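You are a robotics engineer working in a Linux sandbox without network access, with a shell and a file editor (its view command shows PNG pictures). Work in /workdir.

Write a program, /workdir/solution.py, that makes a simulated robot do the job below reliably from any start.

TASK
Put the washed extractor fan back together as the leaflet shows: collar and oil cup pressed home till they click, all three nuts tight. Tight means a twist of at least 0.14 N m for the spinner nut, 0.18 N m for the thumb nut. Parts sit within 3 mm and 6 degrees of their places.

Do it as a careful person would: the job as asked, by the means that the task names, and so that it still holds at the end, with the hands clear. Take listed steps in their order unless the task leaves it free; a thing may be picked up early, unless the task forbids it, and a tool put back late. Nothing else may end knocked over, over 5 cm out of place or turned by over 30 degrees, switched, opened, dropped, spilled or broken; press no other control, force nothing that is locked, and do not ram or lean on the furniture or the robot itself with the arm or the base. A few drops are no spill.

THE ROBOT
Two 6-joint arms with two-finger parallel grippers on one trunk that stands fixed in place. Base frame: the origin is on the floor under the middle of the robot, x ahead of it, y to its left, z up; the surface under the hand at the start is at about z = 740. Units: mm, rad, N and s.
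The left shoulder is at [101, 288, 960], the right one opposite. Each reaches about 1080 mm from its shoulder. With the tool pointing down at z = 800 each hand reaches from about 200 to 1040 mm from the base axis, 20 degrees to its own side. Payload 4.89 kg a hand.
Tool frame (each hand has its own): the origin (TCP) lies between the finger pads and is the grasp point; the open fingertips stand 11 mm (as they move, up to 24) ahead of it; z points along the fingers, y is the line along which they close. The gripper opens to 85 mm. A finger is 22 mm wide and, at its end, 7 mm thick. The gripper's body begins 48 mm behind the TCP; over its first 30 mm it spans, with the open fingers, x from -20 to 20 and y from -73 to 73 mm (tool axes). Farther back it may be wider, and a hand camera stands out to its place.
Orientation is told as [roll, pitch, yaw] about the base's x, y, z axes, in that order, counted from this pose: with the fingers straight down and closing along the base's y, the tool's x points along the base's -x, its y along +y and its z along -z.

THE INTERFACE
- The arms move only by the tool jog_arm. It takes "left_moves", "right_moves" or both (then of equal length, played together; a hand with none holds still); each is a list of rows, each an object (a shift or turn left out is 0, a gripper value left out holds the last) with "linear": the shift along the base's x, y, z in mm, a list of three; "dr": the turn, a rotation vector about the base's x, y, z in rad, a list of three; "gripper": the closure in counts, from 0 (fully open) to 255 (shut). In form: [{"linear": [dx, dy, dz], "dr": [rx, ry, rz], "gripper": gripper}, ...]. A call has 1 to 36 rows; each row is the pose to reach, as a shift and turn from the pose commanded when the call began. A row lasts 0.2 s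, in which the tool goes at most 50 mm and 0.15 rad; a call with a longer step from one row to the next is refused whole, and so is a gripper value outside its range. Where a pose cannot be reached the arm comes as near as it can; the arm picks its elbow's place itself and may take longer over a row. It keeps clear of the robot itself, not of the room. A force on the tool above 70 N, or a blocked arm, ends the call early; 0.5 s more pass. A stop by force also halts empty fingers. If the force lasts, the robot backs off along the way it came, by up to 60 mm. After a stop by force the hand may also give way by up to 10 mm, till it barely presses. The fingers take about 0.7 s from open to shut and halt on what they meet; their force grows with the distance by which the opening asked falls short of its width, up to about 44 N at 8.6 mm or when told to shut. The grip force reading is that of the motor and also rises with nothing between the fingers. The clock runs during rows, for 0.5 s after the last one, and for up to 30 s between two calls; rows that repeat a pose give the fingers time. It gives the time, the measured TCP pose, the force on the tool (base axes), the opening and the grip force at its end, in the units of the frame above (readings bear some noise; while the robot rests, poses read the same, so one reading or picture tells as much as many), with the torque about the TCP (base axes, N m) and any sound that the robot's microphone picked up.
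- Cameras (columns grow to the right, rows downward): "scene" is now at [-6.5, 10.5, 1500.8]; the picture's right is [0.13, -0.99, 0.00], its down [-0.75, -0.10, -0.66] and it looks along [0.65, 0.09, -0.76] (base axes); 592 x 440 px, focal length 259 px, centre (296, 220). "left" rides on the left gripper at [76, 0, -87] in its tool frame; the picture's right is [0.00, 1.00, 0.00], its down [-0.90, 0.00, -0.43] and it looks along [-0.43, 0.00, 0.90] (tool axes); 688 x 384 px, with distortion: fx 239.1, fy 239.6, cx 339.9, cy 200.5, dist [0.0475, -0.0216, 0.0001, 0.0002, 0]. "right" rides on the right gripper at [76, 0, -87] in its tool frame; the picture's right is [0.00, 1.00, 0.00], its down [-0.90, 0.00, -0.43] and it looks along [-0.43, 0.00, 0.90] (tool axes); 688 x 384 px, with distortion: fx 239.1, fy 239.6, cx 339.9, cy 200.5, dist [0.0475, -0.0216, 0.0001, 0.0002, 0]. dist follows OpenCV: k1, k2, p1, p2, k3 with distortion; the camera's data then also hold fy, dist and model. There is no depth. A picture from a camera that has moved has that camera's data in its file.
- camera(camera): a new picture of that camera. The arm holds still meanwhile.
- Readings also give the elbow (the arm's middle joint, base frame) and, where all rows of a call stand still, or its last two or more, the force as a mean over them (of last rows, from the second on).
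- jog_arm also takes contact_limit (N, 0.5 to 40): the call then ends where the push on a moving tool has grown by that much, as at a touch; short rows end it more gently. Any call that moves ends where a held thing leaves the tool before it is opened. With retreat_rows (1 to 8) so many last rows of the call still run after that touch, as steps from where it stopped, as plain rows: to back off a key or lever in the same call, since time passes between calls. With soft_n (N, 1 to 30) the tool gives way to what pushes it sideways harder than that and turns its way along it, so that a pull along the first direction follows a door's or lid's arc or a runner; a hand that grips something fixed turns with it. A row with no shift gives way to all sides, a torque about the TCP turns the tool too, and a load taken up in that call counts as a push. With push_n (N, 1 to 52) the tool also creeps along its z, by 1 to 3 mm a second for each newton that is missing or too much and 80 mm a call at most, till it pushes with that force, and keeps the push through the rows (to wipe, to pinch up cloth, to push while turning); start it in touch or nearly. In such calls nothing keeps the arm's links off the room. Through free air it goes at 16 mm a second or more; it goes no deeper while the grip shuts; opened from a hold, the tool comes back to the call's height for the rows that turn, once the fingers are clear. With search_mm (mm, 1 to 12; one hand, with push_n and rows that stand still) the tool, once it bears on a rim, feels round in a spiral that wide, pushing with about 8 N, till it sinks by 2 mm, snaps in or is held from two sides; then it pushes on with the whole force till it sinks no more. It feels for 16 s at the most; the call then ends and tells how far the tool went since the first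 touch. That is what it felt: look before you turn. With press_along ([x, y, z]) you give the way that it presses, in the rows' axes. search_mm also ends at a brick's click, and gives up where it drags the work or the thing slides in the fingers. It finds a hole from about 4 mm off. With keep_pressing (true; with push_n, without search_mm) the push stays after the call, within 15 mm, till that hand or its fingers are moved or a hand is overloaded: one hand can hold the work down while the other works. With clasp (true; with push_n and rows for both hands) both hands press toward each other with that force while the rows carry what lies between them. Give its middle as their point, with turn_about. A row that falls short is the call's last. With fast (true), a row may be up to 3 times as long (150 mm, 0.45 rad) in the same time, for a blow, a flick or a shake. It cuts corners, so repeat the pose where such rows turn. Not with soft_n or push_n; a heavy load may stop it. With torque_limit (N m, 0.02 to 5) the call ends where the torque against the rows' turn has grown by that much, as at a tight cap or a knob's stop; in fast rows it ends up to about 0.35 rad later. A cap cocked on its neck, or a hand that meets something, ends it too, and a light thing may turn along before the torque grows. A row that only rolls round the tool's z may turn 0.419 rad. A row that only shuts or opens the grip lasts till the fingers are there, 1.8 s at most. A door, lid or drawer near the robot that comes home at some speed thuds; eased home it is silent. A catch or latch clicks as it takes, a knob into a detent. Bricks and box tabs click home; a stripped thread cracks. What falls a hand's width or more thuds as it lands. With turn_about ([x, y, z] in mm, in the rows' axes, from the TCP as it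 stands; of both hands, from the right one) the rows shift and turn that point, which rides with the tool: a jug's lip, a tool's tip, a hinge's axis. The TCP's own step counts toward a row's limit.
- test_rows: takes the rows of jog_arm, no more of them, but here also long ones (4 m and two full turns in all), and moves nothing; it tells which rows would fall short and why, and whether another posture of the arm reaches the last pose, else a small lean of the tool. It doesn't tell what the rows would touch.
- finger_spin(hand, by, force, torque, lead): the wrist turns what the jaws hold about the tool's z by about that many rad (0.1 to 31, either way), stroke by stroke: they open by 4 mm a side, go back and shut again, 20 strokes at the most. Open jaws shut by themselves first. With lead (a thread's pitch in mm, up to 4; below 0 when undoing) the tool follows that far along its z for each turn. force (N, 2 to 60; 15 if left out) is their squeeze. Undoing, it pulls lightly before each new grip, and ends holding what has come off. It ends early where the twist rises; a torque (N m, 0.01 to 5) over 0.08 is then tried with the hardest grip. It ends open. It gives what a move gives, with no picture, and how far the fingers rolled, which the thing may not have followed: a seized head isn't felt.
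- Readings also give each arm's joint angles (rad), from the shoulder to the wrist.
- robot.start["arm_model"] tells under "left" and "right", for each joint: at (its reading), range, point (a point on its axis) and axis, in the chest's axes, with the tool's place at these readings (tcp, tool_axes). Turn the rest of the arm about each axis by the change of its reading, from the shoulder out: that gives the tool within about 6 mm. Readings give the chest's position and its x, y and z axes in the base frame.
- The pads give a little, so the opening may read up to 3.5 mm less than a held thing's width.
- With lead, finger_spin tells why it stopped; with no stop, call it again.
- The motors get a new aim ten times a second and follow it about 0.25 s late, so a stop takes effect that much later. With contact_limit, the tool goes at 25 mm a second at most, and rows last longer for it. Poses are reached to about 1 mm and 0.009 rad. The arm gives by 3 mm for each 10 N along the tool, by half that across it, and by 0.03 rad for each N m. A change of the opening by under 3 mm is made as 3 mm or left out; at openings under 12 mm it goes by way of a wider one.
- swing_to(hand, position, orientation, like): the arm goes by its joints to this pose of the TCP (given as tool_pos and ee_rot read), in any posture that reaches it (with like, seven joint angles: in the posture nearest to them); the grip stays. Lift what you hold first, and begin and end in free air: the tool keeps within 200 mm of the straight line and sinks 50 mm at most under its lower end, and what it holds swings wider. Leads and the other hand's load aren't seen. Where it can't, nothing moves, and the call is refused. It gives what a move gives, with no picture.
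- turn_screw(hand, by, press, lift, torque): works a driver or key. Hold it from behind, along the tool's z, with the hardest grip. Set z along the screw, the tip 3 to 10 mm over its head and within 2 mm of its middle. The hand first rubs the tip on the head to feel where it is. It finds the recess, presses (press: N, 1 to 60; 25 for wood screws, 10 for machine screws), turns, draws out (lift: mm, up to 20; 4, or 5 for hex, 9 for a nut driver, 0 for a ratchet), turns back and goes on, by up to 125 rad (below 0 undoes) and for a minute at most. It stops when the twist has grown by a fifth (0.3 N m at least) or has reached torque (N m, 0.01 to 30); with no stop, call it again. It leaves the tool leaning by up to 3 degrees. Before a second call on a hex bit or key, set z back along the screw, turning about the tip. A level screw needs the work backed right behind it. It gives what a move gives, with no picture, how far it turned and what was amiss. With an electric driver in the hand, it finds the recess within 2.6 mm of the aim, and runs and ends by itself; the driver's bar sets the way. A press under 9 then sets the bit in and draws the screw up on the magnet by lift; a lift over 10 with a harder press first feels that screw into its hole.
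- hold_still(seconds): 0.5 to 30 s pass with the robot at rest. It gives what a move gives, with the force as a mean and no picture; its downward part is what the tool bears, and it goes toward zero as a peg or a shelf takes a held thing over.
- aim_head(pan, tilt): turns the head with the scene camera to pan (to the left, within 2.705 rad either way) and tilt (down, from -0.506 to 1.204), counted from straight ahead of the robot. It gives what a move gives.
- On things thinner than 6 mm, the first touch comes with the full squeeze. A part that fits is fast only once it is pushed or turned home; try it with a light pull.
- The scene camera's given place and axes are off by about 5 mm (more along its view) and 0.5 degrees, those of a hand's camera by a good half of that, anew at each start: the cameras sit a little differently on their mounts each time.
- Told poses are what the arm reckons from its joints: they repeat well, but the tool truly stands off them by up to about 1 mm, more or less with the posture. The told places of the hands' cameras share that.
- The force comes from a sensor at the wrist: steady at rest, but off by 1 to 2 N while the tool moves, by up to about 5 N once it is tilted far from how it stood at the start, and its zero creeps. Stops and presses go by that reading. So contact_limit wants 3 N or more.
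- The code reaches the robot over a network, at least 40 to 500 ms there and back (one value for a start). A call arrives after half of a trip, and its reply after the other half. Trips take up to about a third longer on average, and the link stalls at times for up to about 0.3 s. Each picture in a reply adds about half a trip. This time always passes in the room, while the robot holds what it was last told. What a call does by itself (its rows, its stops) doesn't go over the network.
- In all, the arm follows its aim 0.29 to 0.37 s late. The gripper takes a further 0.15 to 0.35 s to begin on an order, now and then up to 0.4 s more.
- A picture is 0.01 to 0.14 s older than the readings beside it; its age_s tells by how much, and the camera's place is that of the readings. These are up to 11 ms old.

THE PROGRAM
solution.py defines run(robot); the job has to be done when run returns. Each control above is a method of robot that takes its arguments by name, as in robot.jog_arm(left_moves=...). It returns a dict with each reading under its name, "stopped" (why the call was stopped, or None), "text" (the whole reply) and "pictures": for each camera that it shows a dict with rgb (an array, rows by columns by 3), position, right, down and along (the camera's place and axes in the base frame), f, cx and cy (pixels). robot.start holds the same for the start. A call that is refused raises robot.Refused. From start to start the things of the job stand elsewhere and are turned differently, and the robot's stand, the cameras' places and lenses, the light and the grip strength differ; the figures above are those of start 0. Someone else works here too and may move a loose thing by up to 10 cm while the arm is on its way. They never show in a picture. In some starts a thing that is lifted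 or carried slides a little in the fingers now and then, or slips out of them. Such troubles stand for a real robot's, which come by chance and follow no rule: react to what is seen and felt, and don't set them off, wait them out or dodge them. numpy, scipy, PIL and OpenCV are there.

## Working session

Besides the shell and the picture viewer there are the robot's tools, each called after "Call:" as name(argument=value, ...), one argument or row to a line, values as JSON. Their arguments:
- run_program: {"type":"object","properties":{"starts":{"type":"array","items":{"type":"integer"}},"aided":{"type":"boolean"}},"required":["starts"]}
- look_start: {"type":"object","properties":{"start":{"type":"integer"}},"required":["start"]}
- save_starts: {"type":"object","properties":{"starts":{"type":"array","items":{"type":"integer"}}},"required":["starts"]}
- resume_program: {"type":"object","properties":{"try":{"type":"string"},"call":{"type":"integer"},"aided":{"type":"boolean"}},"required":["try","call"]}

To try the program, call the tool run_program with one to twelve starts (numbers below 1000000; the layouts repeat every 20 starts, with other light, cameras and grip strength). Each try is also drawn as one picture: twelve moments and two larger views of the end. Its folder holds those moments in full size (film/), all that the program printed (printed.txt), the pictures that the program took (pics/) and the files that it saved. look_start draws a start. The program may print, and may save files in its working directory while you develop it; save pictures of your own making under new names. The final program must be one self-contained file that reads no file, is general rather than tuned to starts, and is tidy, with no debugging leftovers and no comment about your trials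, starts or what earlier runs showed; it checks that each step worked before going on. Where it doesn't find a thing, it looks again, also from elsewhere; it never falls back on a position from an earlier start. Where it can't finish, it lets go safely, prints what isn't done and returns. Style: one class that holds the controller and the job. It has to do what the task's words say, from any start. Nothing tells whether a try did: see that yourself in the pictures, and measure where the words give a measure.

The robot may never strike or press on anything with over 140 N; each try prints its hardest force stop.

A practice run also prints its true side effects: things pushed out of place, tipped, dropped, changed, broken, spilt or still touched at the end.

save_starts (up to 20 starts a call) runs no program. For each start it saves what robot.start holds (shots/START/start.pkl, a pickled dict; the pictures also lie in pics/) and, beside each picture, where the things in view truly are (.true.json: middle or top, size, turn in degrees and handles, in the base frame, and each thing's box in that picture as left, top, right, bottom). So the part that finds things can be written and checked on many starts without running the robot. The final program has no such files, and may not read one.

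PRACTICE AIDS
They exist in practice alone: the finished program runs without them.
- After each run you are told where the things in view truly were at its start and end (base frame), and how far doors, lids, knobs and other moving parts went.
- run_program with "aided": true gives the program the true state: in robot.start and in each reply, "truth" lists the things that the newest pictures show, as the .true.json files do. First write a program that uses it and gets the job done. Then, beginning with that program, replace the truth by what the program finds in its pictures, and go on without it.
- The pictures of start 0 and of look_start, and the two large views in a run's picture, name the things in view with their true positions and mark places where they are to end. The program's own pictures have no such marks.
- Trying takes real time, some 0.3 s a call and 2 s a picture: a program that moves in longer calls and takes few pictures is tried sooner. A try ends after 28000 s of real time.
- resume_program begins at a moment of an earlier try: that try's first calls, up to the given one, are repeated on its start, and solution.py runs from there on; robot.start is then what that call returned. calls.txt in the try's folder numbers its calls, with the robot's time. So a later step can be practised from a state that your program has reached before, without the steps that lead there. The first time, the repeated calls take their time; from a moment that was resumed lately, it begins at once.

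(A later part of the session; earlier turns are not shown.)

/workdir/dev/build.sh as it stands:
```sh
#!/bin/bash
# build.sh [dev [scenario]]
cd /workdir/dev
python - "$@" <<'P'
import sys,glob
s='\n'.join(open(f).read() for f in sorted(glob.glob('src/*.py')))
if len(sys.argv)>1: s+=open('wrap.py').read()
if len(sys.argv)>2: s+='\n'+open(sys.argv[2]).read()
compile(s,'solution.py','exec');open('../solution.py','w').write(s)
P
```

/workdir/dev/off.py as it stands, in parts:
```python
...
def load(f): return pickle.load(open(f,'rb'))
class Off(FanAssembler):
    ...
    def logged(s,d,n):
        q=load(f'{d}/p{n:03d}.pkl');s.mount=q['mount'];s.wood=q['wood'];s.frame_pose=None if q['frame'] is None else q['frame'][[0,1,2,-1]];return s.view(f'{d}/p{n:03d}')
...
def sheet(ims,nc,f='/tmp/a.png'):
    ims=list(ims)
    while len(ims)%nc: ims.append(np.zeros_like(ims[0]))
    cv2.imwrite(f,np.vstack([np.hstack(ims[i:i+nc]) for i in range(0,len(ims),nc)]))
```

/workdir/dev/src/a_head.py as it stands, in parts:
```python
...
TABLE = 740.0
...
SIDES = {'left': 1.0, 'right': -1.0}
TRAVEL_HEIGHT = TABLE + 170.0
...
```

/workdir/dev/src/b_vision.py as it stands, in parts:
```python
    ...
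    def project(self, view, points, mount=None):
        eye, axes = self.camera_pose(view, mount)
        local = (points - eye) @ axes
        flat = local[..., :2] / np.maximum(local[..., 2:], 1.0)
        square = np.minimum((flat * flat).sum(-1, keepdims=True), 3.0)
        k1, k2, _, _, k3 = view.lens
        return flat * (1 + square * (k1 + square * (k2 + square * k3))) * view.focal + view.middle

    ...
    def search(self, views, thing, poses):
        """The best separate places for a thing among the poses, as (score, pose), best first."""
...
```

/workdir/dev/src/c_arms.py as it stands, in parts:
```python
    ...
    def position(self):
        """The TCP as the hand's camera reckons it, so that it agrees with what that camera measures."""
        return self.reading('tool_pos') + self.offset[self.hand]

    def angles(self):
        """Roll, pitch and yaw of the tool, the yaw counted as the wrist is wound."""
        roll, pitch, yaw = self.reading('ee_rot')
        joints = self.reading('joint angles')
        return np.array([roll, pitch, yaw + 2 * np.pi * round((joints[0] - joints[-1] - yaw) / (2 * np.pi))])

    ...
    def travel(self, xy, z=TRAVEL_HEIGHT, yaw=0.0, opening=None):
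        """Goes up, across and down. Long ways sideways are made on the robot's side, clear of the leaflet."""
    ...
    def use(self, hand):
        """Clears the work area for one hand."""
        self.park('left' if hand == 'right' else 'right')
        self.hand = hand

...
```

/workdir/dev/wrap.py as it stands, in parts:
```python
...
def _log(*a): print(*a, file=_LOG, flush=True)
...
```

```bash
cd /workdir/dev; cat src/e_job.py; cat wrap.py; cat sc3.py
```

```text
    # ------------------------------------------------------------------ room for the hand

    def skyline(self, points, margin, loose=()):
        """The height of the fan, and of some loose parts with their poses, within a margin of each point."""
        local = self.turned(points - self.frame_pose[:2], -self.frame_pose[3])
        heights = TABLE + FRAME_HEIGHT * (np.abs(local).max(-1) < FRAME_HALF + margin)
        posts = [(self.home(part, place)[:2], radius, TABLE + part.mouth) for part, place, radius in
                 ((self.collar, SHAFT_PLACE, 4), (self.cup, RING_PLACE, 20),
                  (self.guard, STUD_PLACE, 4), (self.guard, -STUD_PLACE, 4))]
        for part, pose in [(part, self.home(part, place)) for part, place in self.mounted] + list(loose):
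            tiers = TIERS.get(part.name, [(part.radius, part.height)])
            posts += [(pose[:2], radius, pose[2] + top) for radius, top in tiers]
        for centre, radius, top in posts:
            heights = np.maximum(heights, top * (np.linalg.norm(points - centre, axis=-1) < radius + margin))
        return heights

    def loose_parts(self, but):
        """The parts that are thought to stand about, with their poses, but for the one at a pose."""
        return [(part, pose) for part in self.parts for pose in part.guesses[:3 if part is self.thumb_nut else 1]
                if np.linalg.norm(pose[:2] - but[:2]) > 15]

    def room(self, part, pose, yaw):
        """The gap in mm, up to 14, between other things and the open hand that is about to grip a part."""
        opening = part.width + 18
        body = [(x, side * min(opening / 2 + 8 + 0.5 * max(rise - 12, 0), 73) * share, rise)
                for rise in range(0, 91, 10) for x in np.array([-1, 0, 1]) * (11 if rise < 35 else 20)
                for side in (-1, 1) for share in (0.7, 1.0)]
        body += [(CAMERA_PLACE[0] + x, y, CAMERA_PLACE[2]) for x in (-22, 0, 22) for y in (-25, 0, 25)]
        body = np.array(body)
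        points, heights = pose[:2] + self.turned(body[:, :2], yaw), pose[2] + part.tips + body[:, 2]
        loose = self.loose_parts(pose)
        return 2 * sum((self.skyline(points, margin, loose) < heights).all() for margin in range(0, 13, 2))

    def guard_turn(self, pose):
        """The least turn that brings the guard's lugs over the studs."""
        return (self.frame_pose[3] - pose[3] + np.pi / 2) % np.pi - np.pi / 2

    def grip_yaw(self, part, pose):
        """The yaw nearest to straight ahead that leaves the hand room. For the guard it splits the turn."""
        if part is self.guard:
            half = self.guard_turn(pose) / 2
            return (self.frame_pose[3] - half + np.pi / 4) % (np.pi / 2) - np.pi / 4 - half
        return max(np.radians(np.arange(-110, 111, 5)), key=lambda yaw: self.room(part, pose, yaw) - abs(yaw))

    def free_spot(self, part):
        """A bare spot on the table between the robot and the fan, which both hands reach."""
        poses = self.grid(HANDOVER, 150.0, 10.0, TABLE)
        loose = self.loose_parts(self.origin)
        room = sum(self.skyline(poses[:, :2], part.radius + margin, loose) == TABLE for margin in range(0, 61, 10))
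        return poses[(room - np.linalg.norm(poses[:, :2] - HANDOVER, axis=1) / 300).argmax()]

    # ------------------------------------------------------------------ handling

    def reach_of(self, part):
        """The height of the TCP over the underside of a gripped part."""
        return part.tips + self.tip_lead(part.width)

    def holds(self, part):
        return abs(self.reading('grip_width') - part.width) < 3.5

    def grip(self, part):
        self.set_fingers(0)
        if not self.holds(part):
            raise RuntimeError(f'the fingers missed the {part.name}')

    def let_go(self, part):
        self.set_fingers(part.width + 16)
        self.move(z=TRAVEL_HEIGHT, step=20.0)

    def take(self, part, pose):
        """Comes down on a part, looking on the way, and grips it. Returns False if it is not there after all."""
        yaw = self.grip_yaw(part, pose)
        grip_z = pose[2] + self.reach_of(part)
        self.travel(pose, yaw=yaw, opening=part.width + 18)
        self.move(pose, grip_z + part.height - part.tips + 12, yaw, step=20.0)
        for last in (False, True):
            view = self.look()
            pose = self.refine(view, part, pose)
            if pose is None:
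                return False
            if last and part is self.collar and self.is_fluted(view, part, pose):
                self.not_collar.append(pose)
                return False
            touched = self.move(pose, grip_z, yaw, step=4.0, touch=None if last else 6)
            if touched and self.position()[2] > grip_z + 2:
                return False
        self.origin, self.origin_yaw = pose, yaw
        self.grip(part)
        return True

    def fetch(self, part, place):
        """Finds a part and grips it with a hand that also reaches its place."""
        for _ in range(12):
            if not part.guesses:
                self.list_guesses(self.overview(), [part])
                continue
            guess = part.guesses.pop(0)
            hand = self.hand_for(guess, self.home(part, place)) or self.hand_for(guess)
            if hand is None:
                continue
            self.measure_frame(hand)
            pose = self.spot(part, guess)
            if pose is None:
                continue
            if not self.reaches(hand, pose) or not self.take(part, pose):
                part.guesses.insert(0, pose)
            elif self.reaches(hand, self.home(part, place)):
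                return
            else:
                self.set_down(part, self.free_spot(part))
        raise RuntimeError(f'the {part.name} was not found')

    def carry(self, part, xy, yaw):
        """Takes a gripped part over everything on the table to above a point."""
        clear = max([self.collar.mouth] + [done.seat + done.height for done, _ in self.mounted]) + 10
        self.travel(xy, TABLE + clear + self.reach_of(part), yaw)

    def set_down(self, part, pose):
        """Stands a gripped part on the table, where it is to be fetched again."""
        self.carry(part, pose, self.origin_yaw if part is self.guard else self.grip_yaw(part, pose))
        self.move(z=TABLE + self.reach_of(part) + 12, step=20.0)
        self.move(z=TABLE + self.reach_of(part) - 5, step=1.5, touch=4)
        self.let_go(part)
        part.guesses.insert(0, pose)

    def line_up(self, part, goal):
        """Brings a gripped part, as the camera sees it, to just over its pin or ring."""
        twist = self.origin[3] - self.origin_yaw
        self.carry(part, goal, self.origin_yaw + self.guard_turn(self.origin) if part is self.guard else 0.0)
        self.move(goal, TABLE + part.mouth + 5 + self.reach_of(part), step=8.0)
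        for _ in range(4):
            view = self.look()
            yaw = self.angles()[2]
            pose = self.refine(view, part, np.r_[view.tcp - self.reach_of(part) * UP, yaw + twist])
            if pose is None or not self.holds(part) or np.linalg.norm(pose[:2] - view.tcp[:2]) > 4:
                raise RuntimeError(f'the {part.name} does not sit well in the fingers')
            if self.match([view], self.frame_edges, self.frame_pose[None])[0] < 0.22:
                raise RuntimeError('the frame is not where it was')
            twist = pose[3] - yaw
            turn = self.guard_turn(pose) if part is self.guard else 0.0
            miss = goal[:2] - pose[:2]
            if np.linalg.norm(miss) < 0.6 and abs(turn) < 0.005:
                break
            self.move(view.tcp[:2] + miss, view.tcp[2], yaw + turn, step=3.0)

    def lower(self, part):
        """Lowers a lined-up part until it bears on its seat, its catch or its thread."""
        def caught():
            return self.position()[2] - self.reach_of(part) < TABLE + part.caught

        self.clicked, self.rolled = False, 0.0
        self.move(z=TABLE + part.seat + self.reach_of(part) - 2, step=1.5, touch=4)
        if not caught():
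            self.push(10, search_mm=5)
            self.ease_off()
        if not caught() or not self.holds(part):
            raise RuntimeError(f'the {part.name} did not go on')

    def press_home(self, part, goal):
        """Lets go of a push fit and presses on its top with the fingertips until it clicks."""
        top = goal[2] + part.height + self.tip_lead(part.span)
        self.set_fingers(part.width + 16)
        self.move(goal, top + 10, step=8.0)
        self.set_fingers(part.span)
        self.move(goal, top - 2, step=1.5, touch=4)
        for extra in (0, 8):
            self.push(part.press + extra)
            self.ease_off()
            if self.clicked:
                self.move(z=top + 10, step=4.0)
                return
        raise RuntimeError(f'the {part.name} did not click')

    def tighten(self, part):
        """Runs a gripped nut down its thread until it is tight."""
        self.push(5, rows=5)
        for _ in range(5):
            stopped = self.command('finger_spin', hand=self.hand, by=31, force=15, torque=part.twist, lead=THREAD_PITCH)
            self.rolled += self.state.get('fingers rolled', 0.0)
            if 'twist' in stopped and self.rolled > LEAST_ROLL:
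                return
            if 'twist' in stopped:
                self.command('finger_spin', hand=self.hand, by=-self.rolled - 6, force=30, lead=-THREAD_PITCH)
                raise RuntimeError(f'the {part.name} jammed on its thread')
            if 'nothing' in stopped:
                break
        raise RuntimeError(f'the {part.name} did not come tight')

    def recover(self, part):
        """After a mishap, puts down what the hand still holds, or notes where it lost the part."""
        if self.holds(part):
            self.set_down(part, self.origin if self.origin[2] == TABLE else self.free_spot(part))
        else:
            part.guesses.insert(0, np.r_[self.position()[:2], TABLE, 0])
            self.let_go(part)

    # ------------------------------------------------------------------ the job

    def mount_part(self, part, place, again):
        """One go at a step. After a mishap the part may be on its pin already."""
        pose = None
        if again:
            self.recover(part)
            self.measure_frame(self.hand_for(self.home(part, place)) or self.hand)
            pose = self.seen_on(part, place)
        if pose is None:
            self.fetch(part, place)
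            self.line_up(part, self.home(part, place))
            self.lower(part)
        elif part.twist:
            self.move(pose, pose[2] + self.reach_of(part), step=4.0, touch=6)
            self.grip(part)
        if part.press:
            self.press_home(part, self.home(part, place))
        if part.twist:
            self.tighten(part)
        self.let_go(part)
        if self.seen_on(part, place) is None:
            raise RuntimeError(f'the {part.name} is not seen in its place')

    def install(self, part, place):
        for attempt in range(5):
            try:
                self.mount_part(part, place, again=attempt > 0)
            except RuntimeError as trouble:
                print(f'Mishap: {trouble}.')
            else:
                self.mounted.append((part, place))
                part.guesses = part.guesses if part is self.thumb_nut else []
                return
        self.recover(part)
        raise RuntimeError(f'the {part.name} could not be put on')

    def run(self):
        steps = [(self.collar, SHAFT_PLACE), (self.propeller, SHAFT_PLACE), (self.spinner, SHAFT_PLACE),
                 (self.cup, RING_PLACE), (self.guard, SHAFT_PLACE),
                 (self.thumb_nut, STUD_PLACE), (self.thumb_nut, -STUD_PLACE)]
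        try:
            views = self.find_frame()
            for hand in SIDES:
                self.measure_frame(hand)
            self.list_guesses(views, self.parts)
            for part, place in steps:
                self.install(part, place)
        except RuntimeError as trouble:
            print(f'Stopped: {trouble}. Not done:', ', '.join(part.name for part, _ in steps[len(self.mounted):]))
        for hand in (self.hand, *SIDES):
            try:
                self.park(hand)
            except RuntimeError as trouble:
                print(f'The {hand} hand could not be parked: {trouble}.')


def run(robot):
    FanAssembler(robot).run()


# ---- dev wrapper
import pickle as _pk, time as _time, traceback as _tb
np.set_printoptions(suppress=True, precision=1, linewidth=200)
_LOG = open('log.txt', 'w'); _ALL = open('all.txt', 'w')
_NAMES = {'collar': 'shaft collar', 'propeller': 'fan propeller', 'guard': 'fan guard', 'frame': 'fan frame'}
def _log(*a): print(*a, file=_LOG, flush=True)
def _short(v):
    if isinstance(v, SimpleNamespace): return getattr(v, 'name', 'view')
    if isinstance(v, np.ndarray) and v.shape == (4,): return str(np.r_[v[:3], np.degrees(v[3:])])
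    if isinstance(v, (tuple, list)): return '(' + ' '.join(_short(u) for u in v[:6]) + ')'
    if isinstance(v, (float, np.floating)): return '%.2f' % v
    return str(v)
class _Spy:
    def __init__(s, robot):
        s.r = robot; s.start = robot.start; s.last = robot.start; s.n = 0; s.calls = 0; s.truth = []; s.Refused = robot.Refused; s.job = None
    def __getattr__(s, name):
        def f(**k):
            s.calls += 1
            d = getattr(s.r, name)(**k)
            if name == 'camera':
                h = k['camera']; s.n += 1; s.truth = d.get('truth', []); j = s.job
                _pk.dump({'pic': d['pictures'][h], 'truth': s.truth, 'hand': h, 'w': s.last.get(h + '_grip_width'), 'tcp': s.last.get(h + '_tool_pos'),
                          'mount': dict(j.mount), 'wood': dict(j.wood), 'frame': j.frame_pose}, open('p%03d.pkl' % s.n, 'wb'))
            elif 'left_tool_pos' in d:
                s.last = d; h = k.get('hand') or ('left' if 'left_moves' in k else 'right')
                o = {a: b for a, b in k.items() if 'moves' not in a and a != 'hand'}
                print(s.calls, name, o, str(k.get(h + '_moves', [''])[-1])[:0], np.array(k.get(h + '_moves', [{}])[-1].get('linear', [])), d['time'], h, d[h + '_tool_pos'], d[h + '_ee_rot'], d[h + '_ft_force'], d[h + '_moment'], d[h + '_grip_width'], d.get('stopped'), d.get('heard'), file=_ALL, flush=True)
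                if o or d.get('stopped') or d.get('heard'):
                    _log('      #%d %s t%.0f' % (s.calls, name, d['time']), o, d[h + '_tool_pos'], d[h + '_ee_rot'], 'F', d[h + '_ft_force'], 'w', d[h + '_grip_width'], str(d.get('stopped')).replace('the force on the tool changed by as much as was asked', 'touch').split(';')[0][:150], d.get('heard'), d.get('fingers rolled', ''))
                if d.get('heard') not in (None, 'snap') or 'left the tool' in str(d.get('stopped')): print('EVENT', s.calls, d['time'], d.get('heard'), str(d.get('stopped'))[:80], d[h + '_tool_pos'])
            return d
        return f
def _trace(name):
    f = getattr(FanAssembler, name)
    def g(self, *a, **k):
        spy = self.robot
        if name == 'fetch' and _NEG: self.measure_frame(self.hand_for(self.home(*a))); _log('NEG'); self.seen_on(*a)
        try: r = f(self, *a, **k)
        except RuntimeError as e:
            _log('   #%d p%d' % (spy.calls, spy.n), name, _short(a), 'RAISED', e); raise
        extra = ''
        if name == 'refine' and r is not None:
            T = [t for t in spy.truth if t['name'] == _NAMES.get(a[1].name, a[1].name)]
            extra = 's %.2f fr %.2f in %s' % (self.match([a[0]], a[1].outline, r[None])[0], self.match([a[0]], self.frame_edges, self.frame_pose[None])[0], (r[:3] - a[0].tcp) @ a[0].tool)
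            if T:
                t = min(T, key=lambda t: np.hypot(*(t['centre'][:2] - r[:2])))
                extra += ' err %s yaw %.1f tilt %s' % (np.r_[r[:2] - t['centre'][:2], r[2] - t['foot_top_z'][0]], (np.degrees(r[3]) - t['yaw'] + 90) % 180 - 90, t['tilt'])
        if name == 'measure_frame':
            T = [t for t in spy.truth if t['name'] == 'fan frame']
            extra = _short(self.frame_pose) + (' err %s' % (self.frame_pose[:2] - T[0]['centre'][:2]) if T else '')
        if name in ('seen_on', 'spot'):
            extra = ('DBG ' + _short(self.debug) if name == 'seen_on' else '') + ' TRUTH ' + str([(np.array(t['centre']).round().tolist(), t['tilt']) for t in spy.truth if t['name'] == _NAMES.get(a[0].name, a[0].name)])
        if name in ('lower', 'tighten'): extra = 'foot %.1f' % (self.position()[2] - self.reach_of(a[0]) - TABLE)
        if name == 'list_guesses': extra = ' '.join(p.name + str([g[:2].round().tolist() for g in p.guesses]) for p in a[1])
        _log('   #%d p%d t%.0f' % (spy.calls, spy.n, spy.last['time']), name, self.hand[0], _short([x for x in a if not isinstance(x, (np.ndarray, list))]), '->', _short(r), extra)
        return r
    setattr(FanAssembler, name, g)
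_NEG = False
for _n in ('find_frame', 'measure_frame', 'list_guesses', 'refine', 'spot', 'grip_yaw', 'take', 'fetch', 'line_up', 'lower', 'press_home', 'tighten', 'install', 'set_down', 'seen_on', 'recover', 'stand_up', 'hunt'):
    if hasattr(FanAssembler, _n): _trace(_n)
def run(robot):
    spy = _Spy(robot); spy.job = FanAssembler(spy); t0 = _time.process_time()
    if '_scenario' in globals(): _scenario(spy.job, spy)
    try: spy.job.run()
    except Exception: print(_tb.format_exc()[-700:])
    _log('cpu', _time.process_time() - t0)
def _scenario(j,spy):
    TILT=np.radians(65)
    views=j.find_frame()
    for h in SIDES: j.measure_frame(h)
    j.list_guesses(views,j.parts)
    def tr(part,near):
        return min([t for t in spy.truth if t['name']==_NAMES.get(part.name,part.name)],key=lambda t:np.hypot(*(t['centre'][:2]-near[:2])))
    def shot(tag):
        j.look();_log('SHOT',tag,spy.n)
    for part in (j.cup,j.spinner,j.collar,j.thumb_nut):
        j.fetch(part,SHAFT_PLACE);origin=j.origin
        side=SIDES[j.hand];yaw=side*np.pi/2*0.7
        spot=np.array([380.,side*0.,TABLE,0]) ; 
        # carried upright: TCP is reach over the foot
        low=[(0,part.radius),(part.height,part.radius)]
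        above=j.reach_of(part);half=part.radius
        for k in range(4):
            j.carry(part,spot,yaw)
            j.move(pitch=TILT)
            z=TABLE+above*np.cos(TILT)+half*np.sin(TILT)
            j.move(z=z+15,pitch=TILT,step=15.);j.move(z=z-3,pitch=TILT,step=1.5,touch=4)
            _log('DOWN',part.name,k,j.position()[2]-z,j.reading('joint angles'),j.reading('elbow'))
            j.set_fingers(part.width+16);j.move(z=TRAVEL_HEIGHT-40,pitch=TILT,step=15.);j.move(z=TRAVEL_HEIGHT)
            c=spot[:3]+(above-part.height/2)*np.sin(TILT)*-j.heading(yaw)
            j.travel(c,yaw=0.);shot((part.name,k,'top0'))
            t=tr(part,c);c=np.array(t['centre']);_log('STATE',part.name,k,t)
            if k==3: break
            lying=k%2==0
            above=(part.radius-6 if lying else part.tips)+j.tip_lead(part.width);half=part.height/2 if lying else part.radius
            if lying:
                a=np.radians(t['yaw']);_log('yaw',t['yaw'],np.degrees(yaw))
            j.travel(c,yaw=yaw,opening=part.width+18);shot((part.name,k,'top'))
            j.move(c,TABLE+above+28,yaw,step=20.);shot((part.name,k,'mid'))
            j.move(c,TABLE+above,yaw,step=4.,touch=6);shot((part.name,k,'low'))
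            j.set_fingers(0)
        j.travel(c,yaw=0.,opening=part.width+18);j.move(c,TABLE+j.reach_of(part),step=10.,touch=6);j.set_fingers(0);j.set_down(part,origin)
    raise SystemExit
```

```bash
cd /workdir/dev; cat t14.py; cat off.py; ls /workdir/runs; grep -h -E "SHOT|STATE|DOWN" /workdir/runs/020_start5/log.txt | cut -c1-260 | head -80
```

```text
from off import *
import re
o=Off();ims=[]
for d in sys.argv[2:]:
  d='../runs/'+d
  for l in open(d+'/log.txt'):
    if l.startswith('SHOT') and sys.argv[1] in l:
        n=int(l.split()[-1]);v=o.logged(d,n);t=min(v.truth,key=lambda t:np.hypot(*(t['centre'][:2]-v.tcp[:2])))
        u=o.project(v,np.array(t['centre'],float)).astype(int);h=int(np.clip(5600/np.linalg.norm(t['centre']-v.eye),20,60))
        im=cv2.resize(np.pad(v.rgb,((h,h),(h,h),(0,0)))[u[1]:u[1]+2*h,u[0]:u[0]+2*h],(150,150),interpolation=cv2.INTER_CUBIC)[::-1,::-1,::-1].copy()
        cv2.putText(im,'%d %s t%d'%(n,re.sub("[(')]",'',l).split(',',1)[1].rsplit(' ',1)[0],t['tilt']),(2,12),0,.38,(0,0,255),1);ims.append(im)
sheet(ims,13)
import sys,pickle,glob,time,numpy as np,cv2
np.set_printoptions(suppress=True,linewidth=220,precision=2)
src=''.join(open(f).read()+('\n' if 'a_head' not in f else '') for f in sorted(glob.glob('/workdir/dev/src/*.py')))
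ns={};exec(src,ns);globals().update({k:v for k,v in ns.items() if not k.startswith('__')})
def load(f): return pickle.load(open(f,'rb'))
class Off(FanAssembler):
    def __init__(s):
        s.robot=s;s.wood={};s.offset={};s.mounted=[];s.not_collar=[];s.mount={h:np.zeros(6) for h in('left','right')};s.frame_pose=None;s.describe()
    def camera(s,camera): return {'pictures':{camera:s.d['pic']}}
    def reading(s,n): return s.w if n=='grip_width' else np.zeros(3)
    def view(s,f,w=85):
        s.d=load(f+'.pkl');s.w=s.d.get('w',w);s.hand=s.d['hand'];v=s.look();v.truth=s.d['truth'];v.rgb=s.d['pic']['rgb'];return v
    def logged(s,d,n):
        q=load(f'{d}/p{n:03d}.pkl');s.mount=q['mount'];s.wood=q['wood'];s.frame_pose=None if q['frame'] is None else q['frame'][[0,1,2,-1]];return s.view(f'{d}/p{n:03d}')
    def things(s): return {'fan frame':s.frame,'shaft collar':s.collar,'fan propeller':s.propeller,'spinner nut':s.spinner,'oil cup':s.cup,'fan guard':s.guard,'thumb nut':s.thumb_nut}
    def draw(s,v,outline,pose,k=3,half=60):
        im=cv2.resize(v.rgb,None,fx=k,fy=k,interpolation=cv2.INTER_CUBIC);p,n,ok=s.trace(v,outline,pose[None])
        for u in p[ok]: cv2.circle(im,tuple((((u+.5)*k-.5)*16).astype(int).tolist()),14,(255,0,0),-1,cv2.LINE_AA,4)
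        u=(np.clip(p[0].mean(0),0,[687,383])*k).astype(int);h=half*k
        return np.pad(im,((h,h),(h,h),(0,0)))[u[1]:u[1]+2*h,u[0]:u[0]+2*h][::-1,::-1,::-1].copy()
def sheet(ims,nc,f='/tmp/a.png'):
    ims=list(ims)
    while len(ims)%nc: ims.append(np.zeros_like(ims[0]))
    cv2.imwrite(f,np.vstack([np.hstack(ims[i:i+nc]) for i in range(0,len(ims),nc)]))
002_start0
003_start0
004_start0
005_start0
006_start0
007_start0
009_start11
009_start13
009_start14
009_start17
009_start18
009_start19
009_start2
009_start5
009_start8
010_start1
010_start3
010_start7
011_start10
011_start2
011_start4
011_start5
011_start6
011_start8
011_start9
012_start5
013_start1
014_start1
015_start1
016_start0
016_start1
016_start2
016_start3
016_start4
016_start5
017_start0
018_start2
018_start3
018_start6
018_start7
018_start8
018_start9
019_start4
019_start9
020_start5
020_start9
DOWN oil cup 0 -1.7256330952359349 [0.206, 0.66, 0.0, 2.192, 2.321, 0.511, 0.983] [313.9, -360.0, 1296.1]
SHOT ('oil cup', 0, 'top0') 15
STATE oil cup 0 {'name': 'oil cup', 'centre': [380.0, 10.0, 755.0], 'size': [30.0, 30.0, 30.0], 'yaw': -149.0, 'tilt': 90, 'foot_top_z': [734.0, 776.0]}
SHOT ('oil cup', 0, 'top') 16
SHOT ('oil cup', 0, 'mid') 17
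SHOT ('oil cup', 0, 'low') 18
DOWN oil cup 1 -1.2962103717719629 [0.204, 0.663, 0.0, 2.203, 2.353, 0.508, 0.993] [314.8, -360.0, 1294.8]
SHOT ('oil cup', 1, 'top0') 19
STATE oil cup 1 {'name': 'oil cup', 'centre': [377.0, 1.0, 755.0], 'size': [30.0, 30.0, 30.0], 'yaw': -108.0, 'tilt': 180, 'foot_top_z': [740.0, 770.0]}
SHOT ('oil cup', 1, 'top') 20
SHOT ('oil cup', 1, 'mid') 21
SHOT ('oil cup', 1, 'low') 22
DOWN oil cup 2 0.05638921273168762 [0.206, 0.654, 0.0, 2.201, 2.342, 0.504, 0.997] [312.0, -359.9, 1296.9]
SHOT ('oil cup', 2, 'top0') 23
STATE oil cup 2 {'name': 'oil cup', 'centre': [372.0, 13.0, 755.0], 'size': [30.0, 30.0, 30.0], 'yaw': -153.0, 'tilt': 90, 'foot_top_z': [734.0, 776.0]}
SHOT ('oil cup', 2, 'top') 24
SHOT ('oil cup', 2, 'mid') 25
SHOT ('oil cup', 2, 'low') 26
DOWN oil cup 3 -1.378807969988543 [0.206, 0.663, 0.0, 2.196, 2.334, 0.51, 0.981] [315.0, -359.0, 1295.0]
SHOT ('oil cup', 3, 'top0') 27
STATE oil cup 3 {'name': 'oil cup', 'centre': [377.0, -1.0, 755.0], 'size': [30.0, 30.0, 30.0], 'yaw': 167.0, 'tilt': 0, 'foot_top_z': [740.0, 770.0]}
DOWN spinner nut 0 0.11926460310110087 [0.204, 0.661, 0.0, 2.213, 2.388, 0.503, 1.021] [314.1, -360.1, 1295.1]
SHOT ('spinner nut', 0, 'top0') 32
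STATE spinner nut 0 {'name': 'spinner nut', 'centre': [372.0, 6.0, 757.0], 'size': [33.0, 33.0, 25.0], 'yaw': 26.0, 'tilt': 90, 'foot_top_z': [733.0, 780.0]}
SHOT ('spinner nut', 0, 'top') 33
SHOT ('spinner nut', 0, 'mid') 34
SHOT ('spinner nut', 0, 'low') 35
DOWN spinner nut 1 -2.9141734212664687 [0.206, 0.672, 0.0, 2.196, 2.346, 0.513, 0.988] [317.0, -359.1, 1292.8]
SHOT ('spinner nut', 1, 'top0') 36
STATE spinner nut 1 {'name': 'spinner nut', 'centre': [374.0, 11.0, 752.0], 'size': [33.0, 33.0, 25.0], 'yaw': 71.0, 'tilt': 180, 'foot_top_z': [740.0, 765.0]}
SHOT ('spinner nut', 1, 'top') 37
SHOT ('spinner nut', 1, 'mid') 38
SHOT ('spinner nut', 1, 'low') 39
DOWN spinner nut 2 -2.1455449562026843 [0.204, 0.665, 0.0, 2.199, 2.349, 0.51, 0.995] [316.1, -359.9, 1294.0]
SHOT ('spinner nut', 2, 'top0') 40
STATE spinner nut 2 {'name': 'spinner nut', 'centre': [377.0, 1.0, 757.0], 'size': [33.0, 33.0, 25.0], 'yaw': 27.0, 'tilt': 90, 'foot_top_z': [733.0, 780.0]}
SHOT ('spinner nut', 2, 'top') 41
SHOT ('spinner nut', 2, 'mid') 42
SHOT ('spinner nut', 2, 'low') 43
DOWN spinner nut 3 -0.2906737908485866 [0.206, 0.667, 0.0, 2.204, 2.365, 0.506, 1.005] [316.0, -360.1, 1293.9]
SHOT ('spinner nut', 3, 'top0') 44
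STATE spinner nut 3 {'name': 'spinner nut', 'centre': [372.0, 11.0, 753.0], 'size': [33.0, 33.0, 25.0], 'yaw': -18.0, 'tilt': 0, 'foot_top_z': [740.0, 765.0]}
DOWN collar 0 -0.949713211611197 [0.208, 0.674, 0.0, 2.199, 2.372, 0.506, 1.011] [317.9, 359.2, 1292.2]
SHOT ('collar', 0, 'top0') 52
STATE collar 0 {'name': 'shaft collar', 'centre': [363.0, -32.0, 746.0], 'size': [28.0, 28.0, 12.0], 'yaw': 20.0, 'tilt': 0, 'foot_top_z': [740.0, 752.0]}
SHOT ('collar', 0, 'top') 53
SHOT ('collar', 0, 'mid') 54
SHOT ('collar', 0, 'low') 55
DOWN collar 1 7.660210155552932 [0.206, 0.665, 0.0, 2.199, 2.353, 0.506, 1.0] [314.9, 359.0, 1293.9]
SHOT ('collar', 1, 'top0') 56
STATE collar 1 {'name': 'shaft collar', 'centre': [364.0, -32.0, 746.0], 'size': [28.0, 28.0, 12.0], 'yaw': 18.0, 'tilt': 0, 'foot_top_z': [740.0, 752.0]}
SHOT ('collar', 1, 'top') 57
SHOT ('collar', 1, 'mid') 58
SHOT ('collar', 1, 'low') 59
DOWN collar 2 -0.39706106129256113 [0.204, 0.672, 0.0, 2.194, 2.344, 0.506, 0.993] [317.8, 359.0, 1293.0]
SHOT ('collar', 2, 'top0') 60
STATE collar 2 {'name': 'shaft collar', 'centre': [366.0, -28.0, 746.0], 'size': [28.0, 28.0, 12.0], 'yaw': 18.0, 'tilt': 0, 'foot_top_z': [740.0, 752.0]}
SHOT ('collar', 2, 'top') 61
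SHOT ('collar', 2, 'mid') 62
SHOT ('collar', 2, 'low') 63
DOWN collar 3 6.548197202918232 [0.206, 0.667, 0.0, 2.199, 2.356, 0.508, 1.002] [315.8, 359.0, 1294.0]
SHOT ('collar', 3, 'top0') 64
STATE collar 3 {'name': 'shaft collar', 'centre': [364.0, -33.0, 746.0], 'size': [28.0, 28.0, 12.0], 'yaw': 18.0, 'tilt': 0, 'foot_top_z': [740.0, 752.0]}
DOWN thumb nut 0 -2.7206031960776045 [0.206, 0.679, 0.0, 2.201, 2.377, 0.506, 1.009] [320.0, 357.9, 1291.1]
SHOT ('thumb nut', 0, 'top0') 69
STATE thumb nut 0 {'name': 'thumb nut', 'centre': [373.0, -6.0, 754.0], 'size': [27.0, 27.0, 20.0], 'yaw': 156.0, 'tilt': 90, 'foot_top_z': [735.0, 772.0]}
SHOT ('thumb nut', 0, 'top') 70
SHOT ('thumb nut', 0, 'mid') 71
SHOT ('thumb nut', 0, 'low') 72
DOWN thumb nut 1 -0.18652777921113284 [0.204, 0.679, 0.0, 2.206, 2.386, 0.499, 1.019] [320.0, 358.9, 1291.0]
SHOT ('thumb nut', 1, 'top0') 73
STATE thumb nut 1 {'name': 'thumb nut', 'centre': [377.0, -9.0, 750.0], 'size': [27.0, 27.0, 20.0], 'yaw': -145.0, 'tilt': 180, 'foot_top_z': [740.0, 760.0]}
SHOT ('thumb nut', 1, 'top') 74
SHOT ('thumb nut', 1, 'mid') 75
SHOT ('thumb nut', 1, 'low') 76
DOWN thumb nut 2 -0.002524934896086961 [0.209, 0.67, 0.0, 2.183, 2.321, 0.511, 0.979] [317.0, 357.9, 1293.1]
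SHOT ('thumb nut', 2, 'top0') 77
STATE thumb nut 2 {'name': 'thumb nut', 'centre': [382.0, -14.0, 754.0], 'size': [27.0, 27.0, 20.0], 'yaw': -28.0, 'tilt': 90, 'foot_top_z': [740.0, 768.0]}
SHOT ('thumb nut', 2, 'top') 78
SHOT ('thumb nut', 2, 'mid') 79
```

```bash
cd /workdir/dev; cat > t14.py <<'E'
from off import *
import re
o=Off();ims=[]
for d in sys.argv[2:]:
  d='../runs/'+d
  for l in open(d+'/log.txt'):
    if l.startswith('SHOT') and re.search(sys.argv[1],l):
        n=int(l.split()[-1]);v=o.logged(d,n)
        if not v.truth: continue
        t=min(v.truth,key=lambda t:np.hypot(*(t['centre'][:2]-v.tcp[:2])))
        u=o.project(v,np.array(t['centre'],float)).astype(int);h=int(np.clip(5600/np.linalg.norm(t['centre']-v.eye),20,60))
        try: im=cv2.resize(np.pad(v.rgb,((h,h),(h,h),(0,0)))[u[1]:u[1]+2*h,u[0]:u[0]+2*h],(150,150),interpolation=cv2.INTER_CUBIC)[::-1,::-1,::-1].copy()
        except Exception: continue
        cv2.putText(im,'%d %s t%d'%(n,re.sub("[(')]",'',l).split(',',1)[1].rsplit(' ',1)[0],t['tilt']),(2,12),0,.38,(0,0,255),1);ims.append(im)
sheet(ims,13)
E
python t14.py 'cup|spinner|thumb' 020_start5 020_start9
```

```text
(no output)
```

View /tmp/a.png

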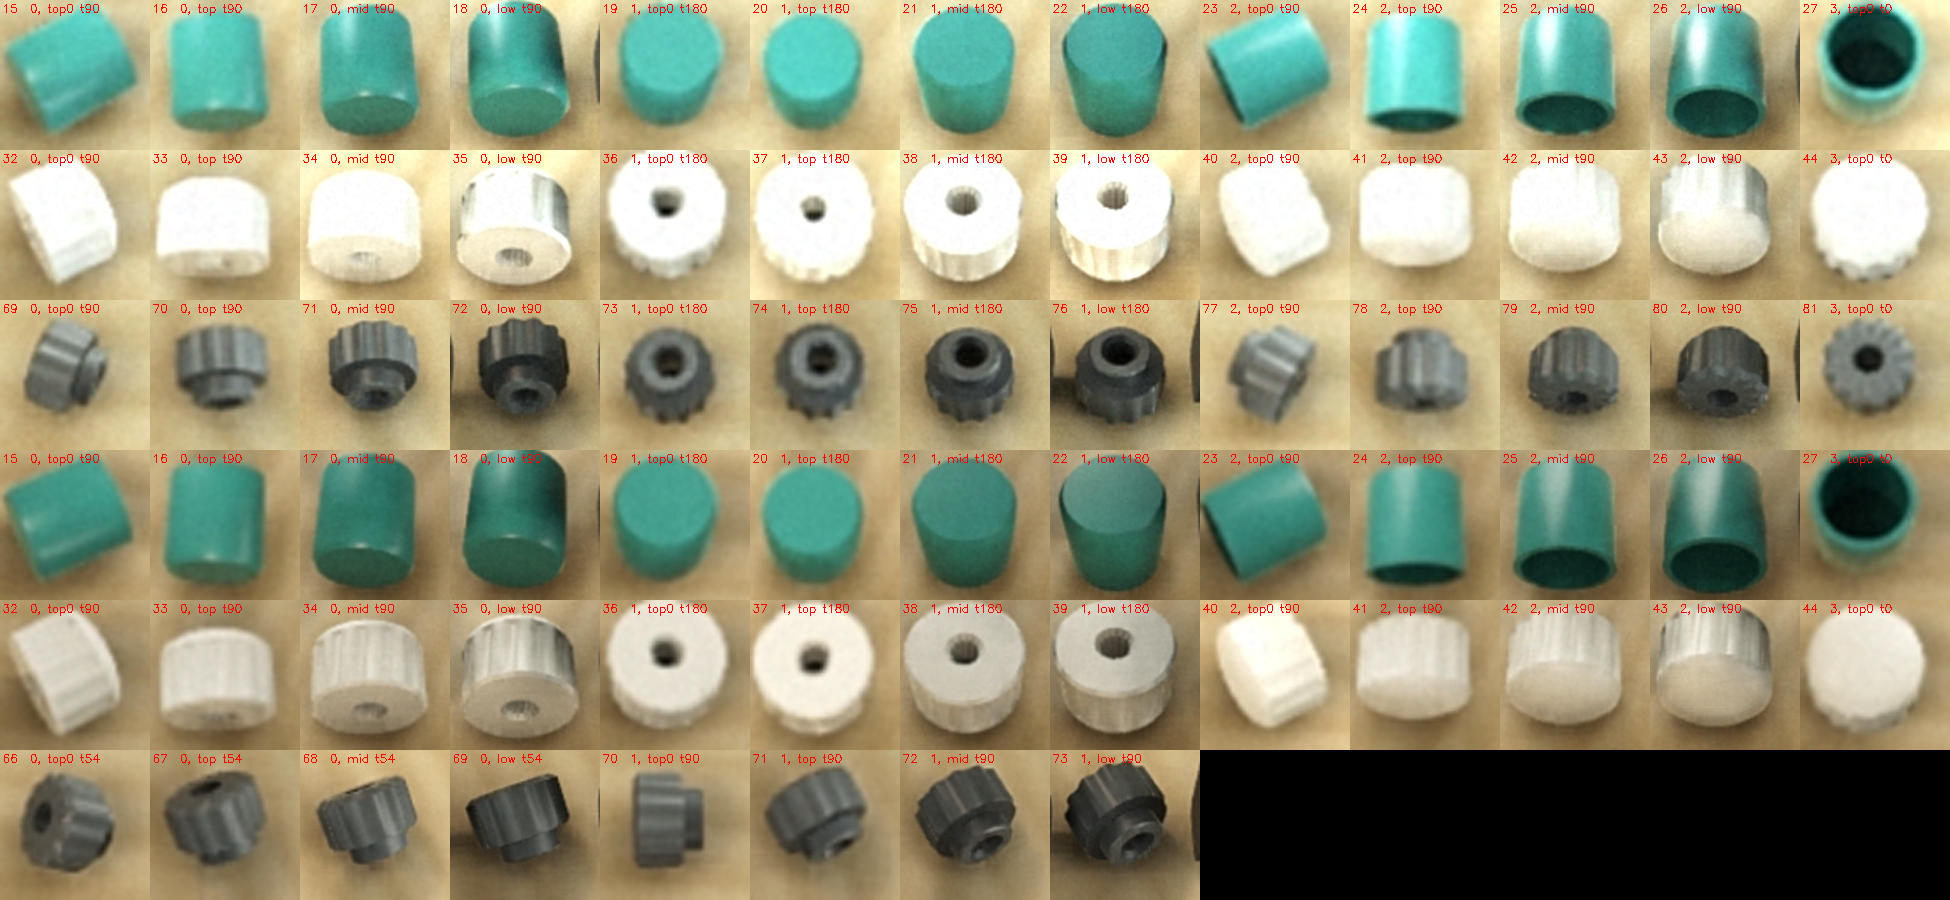

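```bash
cd /workdir; python - <<'E'
import json,glob,numpy as np,collections
D=collections.defaultdict(list)
for s in range(20):
    seen={}
    for f in glob.glob(f'shots/{s}/pics/*.true.json'):
        j=json.load(open(f))
        j=j if isinstance(j,list) else j.get('things',j)
        for t in j:
            c=t.get('centre') or t.get('middle') or t.get('top')
            seen[(t['name'],tuple(np.round(c)))]=t
    for (n,c),t in seen.items(): D[n].append(list(c)+list(t['size']))
for n,v in D.items():
    v=np.array(v);print(n,len(v),v.min(0),v.max(0))
E
cat dev/t13.py | head -30; ls runs/018_start9
```

```text
fan frame 20 [ 449. -139.  785.  220.  220.   89.] [775. 122. 785. 220. 220.  89.]
fan propeller 20 [ 603. -396.  756.  145.  143.   32.] [ 834. -189.  756.  145.  143.   32.]
fan guard 20 [516. 152. 774. 205. 205.  68.] [838. 424. 774. 205. 205.  68.]
shaft collar 20 [ 352. -490.  746.   28.   28.   12.] [863. 187. 746.  28.  28.  12.]
spinner nut 20 [ 426. -410.  753.   33.   33.   25.] [708.  89. 753.  33.  33.  25.]
oil cup 20 [ 286. -320.  755.   30.   30.   30.] [785. 231. 755.  30.  30.  30.]
thumb nut 40 [ 325. -110.  750.   27.   27.   20.] [836. 348. 750.  27.  27.  20.]
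brass nut 35 [507. 410. 749.  29.  29.  18.] [737. 610. 749.  29.  29.  18.]
leaflet 9 [ 881. -149.  873.  420.  193.  265.] [996.  54. 873. 420. 193. 265.]
cross bar 11 [547. 480. 748. 250.  32.  16.] [697. 680. 748. 250.  32.  16.]
radish round 2 [422. 746. 757.  46.  46.  22.] [572. 746. 757.  46.  46.  22.]
chestnut dish 12 [ 512. -590.  758.   46.   46.   37.] [ 662. -390.  758.   46.   46.   37.]
lotus root dish 12 [ 597. -590.  758.   46.   46.   37.] [ 747. -390.  758.   46.   46.   37.]
prawn dish 9 [ 682. -590.  758.   46.   46.   37.] [ 782. -390.  758.   46.   46.   37.]
roe dish 4 [ 597. -625.  758.   46.   46.   37.] [ 697. -525.  758.   46.   46.   37.]
omelette dish 4 [ 512. -675.  758.   46.   46.   37.] [ 612. -525.  758.   46.   46.   37.]
pea dish 3 [ 682. -625.  758.   46.   46.   37.] [ 782. -525.  758.   46.   46.   37.]
from off import *
o=Off();ims=[]
for d,n in (('018_start8',22),('018_start8',50),('018_start9',70),('018_start2',24)):
    v=o.logged('../runs/'+d,n);ims.append(v.rgb[::-1,::-1,::-1])
    if d[-1]=='8':
        G=o.grid(np.array([678.8,-348.6]),2,1,740.);print(o.match([v],o.propeller.outline,G).max(),o.colour_share([v],o.propeller,G).max(),o.wood)
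        pts=o.propeller.spots+[678.8,-348.6,740];print((o.sample(v.smooth,o.project(v,pts))-o.wood['right'])@[1,0,-1])
sheet(ims,2)
all.txt
calls.txt
film
film.png
log.txt
p001.pkl
p002.pkl
p003.pkl
p004.pkl
p005.pkl
p006.pkl
p007.pkl
p008.pkl
p009.pkl
p010.pkl
p011.pkl
p012.pkl
p013.pkl
p014.pkl
p015.pkl
p016.pkl
p017.pkl
p018.pkl
p019.pkl
p020.pkl
p021.pkl
p022.pkl
p023.pkl
p024.pkl
p025.pkl
p026.pkl
p027.pkl
p028.pkl
p029.pkl
p030.pkl
p031.pkl
p032.pkl
p033.pkl
p034.pkl
p035.pkl
p036.pkl
p037.pkl
p038.pkl
p039.pkl
p040.pkl
p041.pkl
p042.pkl
p043.pkl
p044.pkl
p045.pkl
p046.pkl
p047.pkl
p048.pkl
p049.pkl
p050.pkl
p051.pkl
p052.pkl
p053.pkl
p054.pkl
p055.pkl
p056.pkl
p057.pkl
p058.pkl
p059.pkl
p060.pkl
p061.pkl
p062.pkl
p063.pkl
p064.pkl
p065.pkl
p066.pkl
p067.pkl
p068.pkl
p069.pkl
p070.pkl
p071.pkl
p072.pkl
p073.pkl
p074.pkl
p075.pkl
p076.pkl
p077.pkl
p078.pkl
p079.pkl
p080.pkl
p081.pkl
p082.pkl
p083.pkl
p084.pkl
p085.pkl
p086.pkl
p087.pkl
p088.pkl
p089.pkl
p090.pkl
p091.pkl
p092.pkl
p093.pkl
p094.pkl
p095.pkl
p096.pkl
p097.pkl
p098.pkl
p099.pkl
p100.pkl
p101.pkl
p102.pkl
p103.pkl
p104.pkl
p105.pkl
p106.pkl
p107.pkl
p108.pkl
p109.pkl
p110.pkl
p111.pkl
p112.pkl
p113.pkl
p114.pkl
p115.pkl
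p116.pkl
p117.pkl
p118.pkl
p119.pkl
p120.pkl
p121.pkl
p122.pkl
p123.pkl
p124.pkl
p125.pkl
p126.pkl
p127.pkl
p128.pkl
p129.pkl
p130.pkl
p131.pkl
p132.pkl
p133.pkl
p134.pkl
p135.pkl
p136.pkl
p137.pkl
p138.pkl
p139.pkl
p140.pkl
p141.pkl
p142.pkl
p143.pkl
p144.pkl
p145.pkl
p146.pkl
p147.pkl
p148.pkl
p149.pkl
p150.pkl
p151.pkl
p152.pkl
p153.pkl
p154.pkl
p155.pkl
p156.pkl
p157.pkl
p158.pkl
p159.pkl
p160.pkl
p161.pkl
p162.pkl
p163.pkl
p164.pkl
p165.pkl
p166.pkl
p167.pkl
p168.pkl
p169.pkl
p170.pkl
p171.pkl
p172.pkl
p173.pkl
p174.pkl
p175.pkl
p176.pkl
p177.pkl
p178.pkl
p179.pkl
p180.pkl
p181.pkl
p182.pkl
p183.pkl
p184.pkl
p185.pkl
p186.pkl
p187.pkl
p188.pkl
p189.pkl
p190.pkl
p191.pkl
p192.pkl
p193.pkl
p194.pkl
p195.pkl
p196.pkl
p197.pkl
p198.pkl
p199.pkl
p200.pkl
p201.pkl
p202.pkl
p203.pkl
p204.pkl
p205.pkl
p206.pkl
p207.pkl
p208.pkl
p209.pkl
p210.pkl
p211.pkl
p212.pkl
p213.pkl
p214.pkl
p215.pkl
p216.pkl
p217.pkl
p218.pkl
p219.pkl
p220.pkl
p221.pkl
p222.pkl
p223.pkl
p224.pkl
p225.pkl
p226.pkl
p227.pkl
p228.pkl
p229.pkl
p230.pkl
p231.pkl
p232.pkl
p233.pkl
p234.pkl
p235.pkl
p236.pkl
p237.pkl
p238.pkl
p239.pkl
p240.pkl
p241.pkl
p242.pkl
p243.pkl
p244.pkl
p245.pkl
p246.pkl
p247.pkl
p248.pkl
p249.pkl
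p250.pkl
p251.pkl
p252.pkl
p253.pkl
p254.pkl
p255.pkl
p256.pkl
p257.pkl
p258.pkl
p259.pkl
p260.pkl
p261.pkl
p262.pkl
p263.pkl
p264.pkl
p265.pkl
p266.pkl
p267.pkl
p268.pkl
p269.pkl
p270.pkl
p271.pkl
p272.pkl
p273.pkl
p274.pkl
p275.pkl
p276.pkl
p277.pkl
p278.pkl
p279.pkl
p280.pkl
p281.pkl
p282.pkl
p283.pkl
p284.pkl
p285.pkl
p286.pkl
p287.pkl
p288.pkl
pics
printed.txt
solution.py
```

View /workdir/start0/pics/000_scene.png

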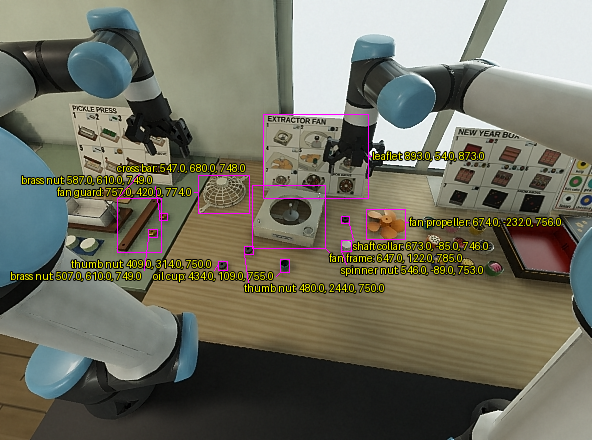

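```bash
cd /workdir/dev; cat > sc4.py <<'E'
def _scenario(j,spy):
    for hand,side in SIDES.items():
        j.use(hand)
        for x in (380,480,580):
          for y in (-200,0,200):
            out=''
            j.travel((x,side*y),TRAVEL_HEIGHT+30,0.0)
            for yaw in (0.6,1.1,1.57,1.9,2.3,2.7):
                start=j.position();b=Rotation.from_euler('xyz',j.angles()).inv()
                rows=[{'linear':[0,0,0],'dr':(Rotation.from_euler('xyz',[0,0,side*yaw*k])*b).as_rotvec().tolist()} for k in (.5,1)]
                rows+=[{'linear':[0,0,dz],'dr':(Rotation.from_euler('xyz',[0,np.radians(p),side*yaw])*b).as_rotvec().tolist()} for p,dz in ((30,0),(65,0),(65,TABLE+20-start[2]))]
                t=j.robot.test_rows(**{hand+'_moves':rows})['text']
                out+=' %.1f:%s'%(yaw,'ok' if 'fall short' not in t else 'NO')
                if 'fall short' in t: _log(hand,x,y,yaw,t[:300])
            print(hand,x,y,out)
    raise SystemExit
E
./build.sh dev sc4.py
```

```text
(no output)
```

Call:
run_program(
  starts=[5],
  aided=true,
)

```text
start 5: the program ran to its end; ended at 95 s after 128 calls; force stops 0; side effects: none; picture: runs/021_start5/film.png
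truly, at the start (base frame, mm): fan frame middle [775.0, 76.0, 785.0], turned 1.0 degrees; fan propeller middle [774.0, -189.0, 756.0], turned 112.0 degrees; fan guard middle [742.0, 368.0, 774.0], turned 80.0 degrees; shaft collar middle [616.0, 187.0, 746.0], turned -54.0 degrees; spinner nut middle [635.0, -261.0, 753.0], turned 31.0 degrees; oil cup middle [641.0, -84.0, 755.0], turned -108.0 degrees; thumb nut middle [626.0, 60.0, 750.0], turned -77.0 degrees; thumb nut middle [509.0, 238.0, 750.0], turned 48.0 degrees; brass nut middle [657.0, 560.0, 749.0], turned -90.0 degrees; chestnut dish middle [662.0, -440.0, 758.0], turned -50.0 degrees; brass nut middle [737.0, 560.0, 749.0], turned -90.0 degrees; lotus root dish middle [747.0, -440.0, 758.0], turned -170.0 degrees; cross bar middle [697.0, 630.0, 748.0], turned 0.0 degrees
truly, at the end (base frame, mm): fan frame middle [775.0, 76.0, 785.0], turned 1.0 degrees; fan propeller middle [774.0, -189.0, 756.0], turned 112.0 degrees; fan guard middle [742.0, 368.0, 774.0], turned 80.0 degrees; shaft collar middle [616.0, 187.0, 746.0], turned -54.0 degrees; spinner nut middle [635.0, -261.0, 753.0], turned 31.0 degrees; oil cup middle [641.0, -84.0, 755.0], turned -108.0 degrees; thumb nut middle [626.0, 60.0, 750.0], turned -77.0 degrees; thumb nut middle [509.0, 238.0, 750.0], turned 48.0 degrees; brass nut middle [657.0, 560.0, 749.0], turned -90.0 degrees; chestnut dish middle [662.0, -440.0, 758.0], turned -50.0 degrees; lotus root dish middle [747.0, -440.0, 758.0], turned -170.0 degrees; radish round middle [572.0, 746.0, 757.0], turned -90.0 degrees; cross bar middle [697.0, 630.0, 748.0], turned 0.0 degrees; brass nut middle [737.0, 560.0, 749.0], turned -90.0 degrees; omelette dish middle [662.0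, -525.0, 758.0], turned 110.0 degrees; prawn dish middle [832.0, -440.0, 758.0], turned 70.0 degrees
left 380 -200  0.6:ok 1.1:ok 1.6:ok 1.9:ok 2.3:NO 2.7:NO
left 380 0  0.6:ok 1.1:ok 1.6:ok 1.9:ok 2.3:NO 2.7:NO
left 380 200  0.6:ok 1.1:ok 1.6:ok 1.9:NO 2.3:NO 2.7:NO
left 480 -200  0.6:ok 1.1:ok 1.6:ok 1.9:ok 2.3:NO 2.7:NO
left 480 0  0.6:ok 1.1:ok 1.6:ok 1.9:ok 2.3:ok 2.7:NO
left 480 200  0.6:ok 1.1:ok 1.6:ok 1.9:ok 2.3:NO 2.7:NO
left 580 -200  0.6:ok 1.1:ok 1.6:ok 1.9:ok 2.3:ok 2.7:NO
left 580 0  0.6:ok 1.1:ok 1.6:ok 1.9:ok 2.3:ok 2.7:NO
left 580 200  0.6:ok 1.1:ok 1.6:ok 1.9:ok 2.3:ok 2.7:ok
right 380 -200  0.6:ok 1.1:ok 1.6:ok 1.9:ok 2.3:NO 2.7:NO
right 380 0  0.6:ok 1.1:ok 1.6:ok 1.9:ok 2.3:NO 2.7:NO
right 380 200  0.6:ok 1.1:ok 1.6:ok 1.9:NO 2.3:NO 2.7:NO
right 480 -200  0.6:ok 1.1:ok 1.6:ok 1.9:ok 2.3:NO 2.7:NO
right 480 0  0.6:ok 1.1:ok 1.6:ok 1.9:ok 2.3:ok 2.7:NO
right 480 200  0.6:ok 1.1:ok 1.6:ok 1.9:ok 2.3:NO 2.7:NO
right 580 -200  0.6:ok 1.1:ok 1.6:ok 1.9:ok 2.3:ok 2.7:NO
right 580 0  0.6:ok 1.1:ok 1.6:ok 1.9:ok 2.3:ok 2.7:NO
right 580 200  0.6:ok 1.1:ok 1.6:ok 1.9:ok 2.3:ok 2.7:ok
```

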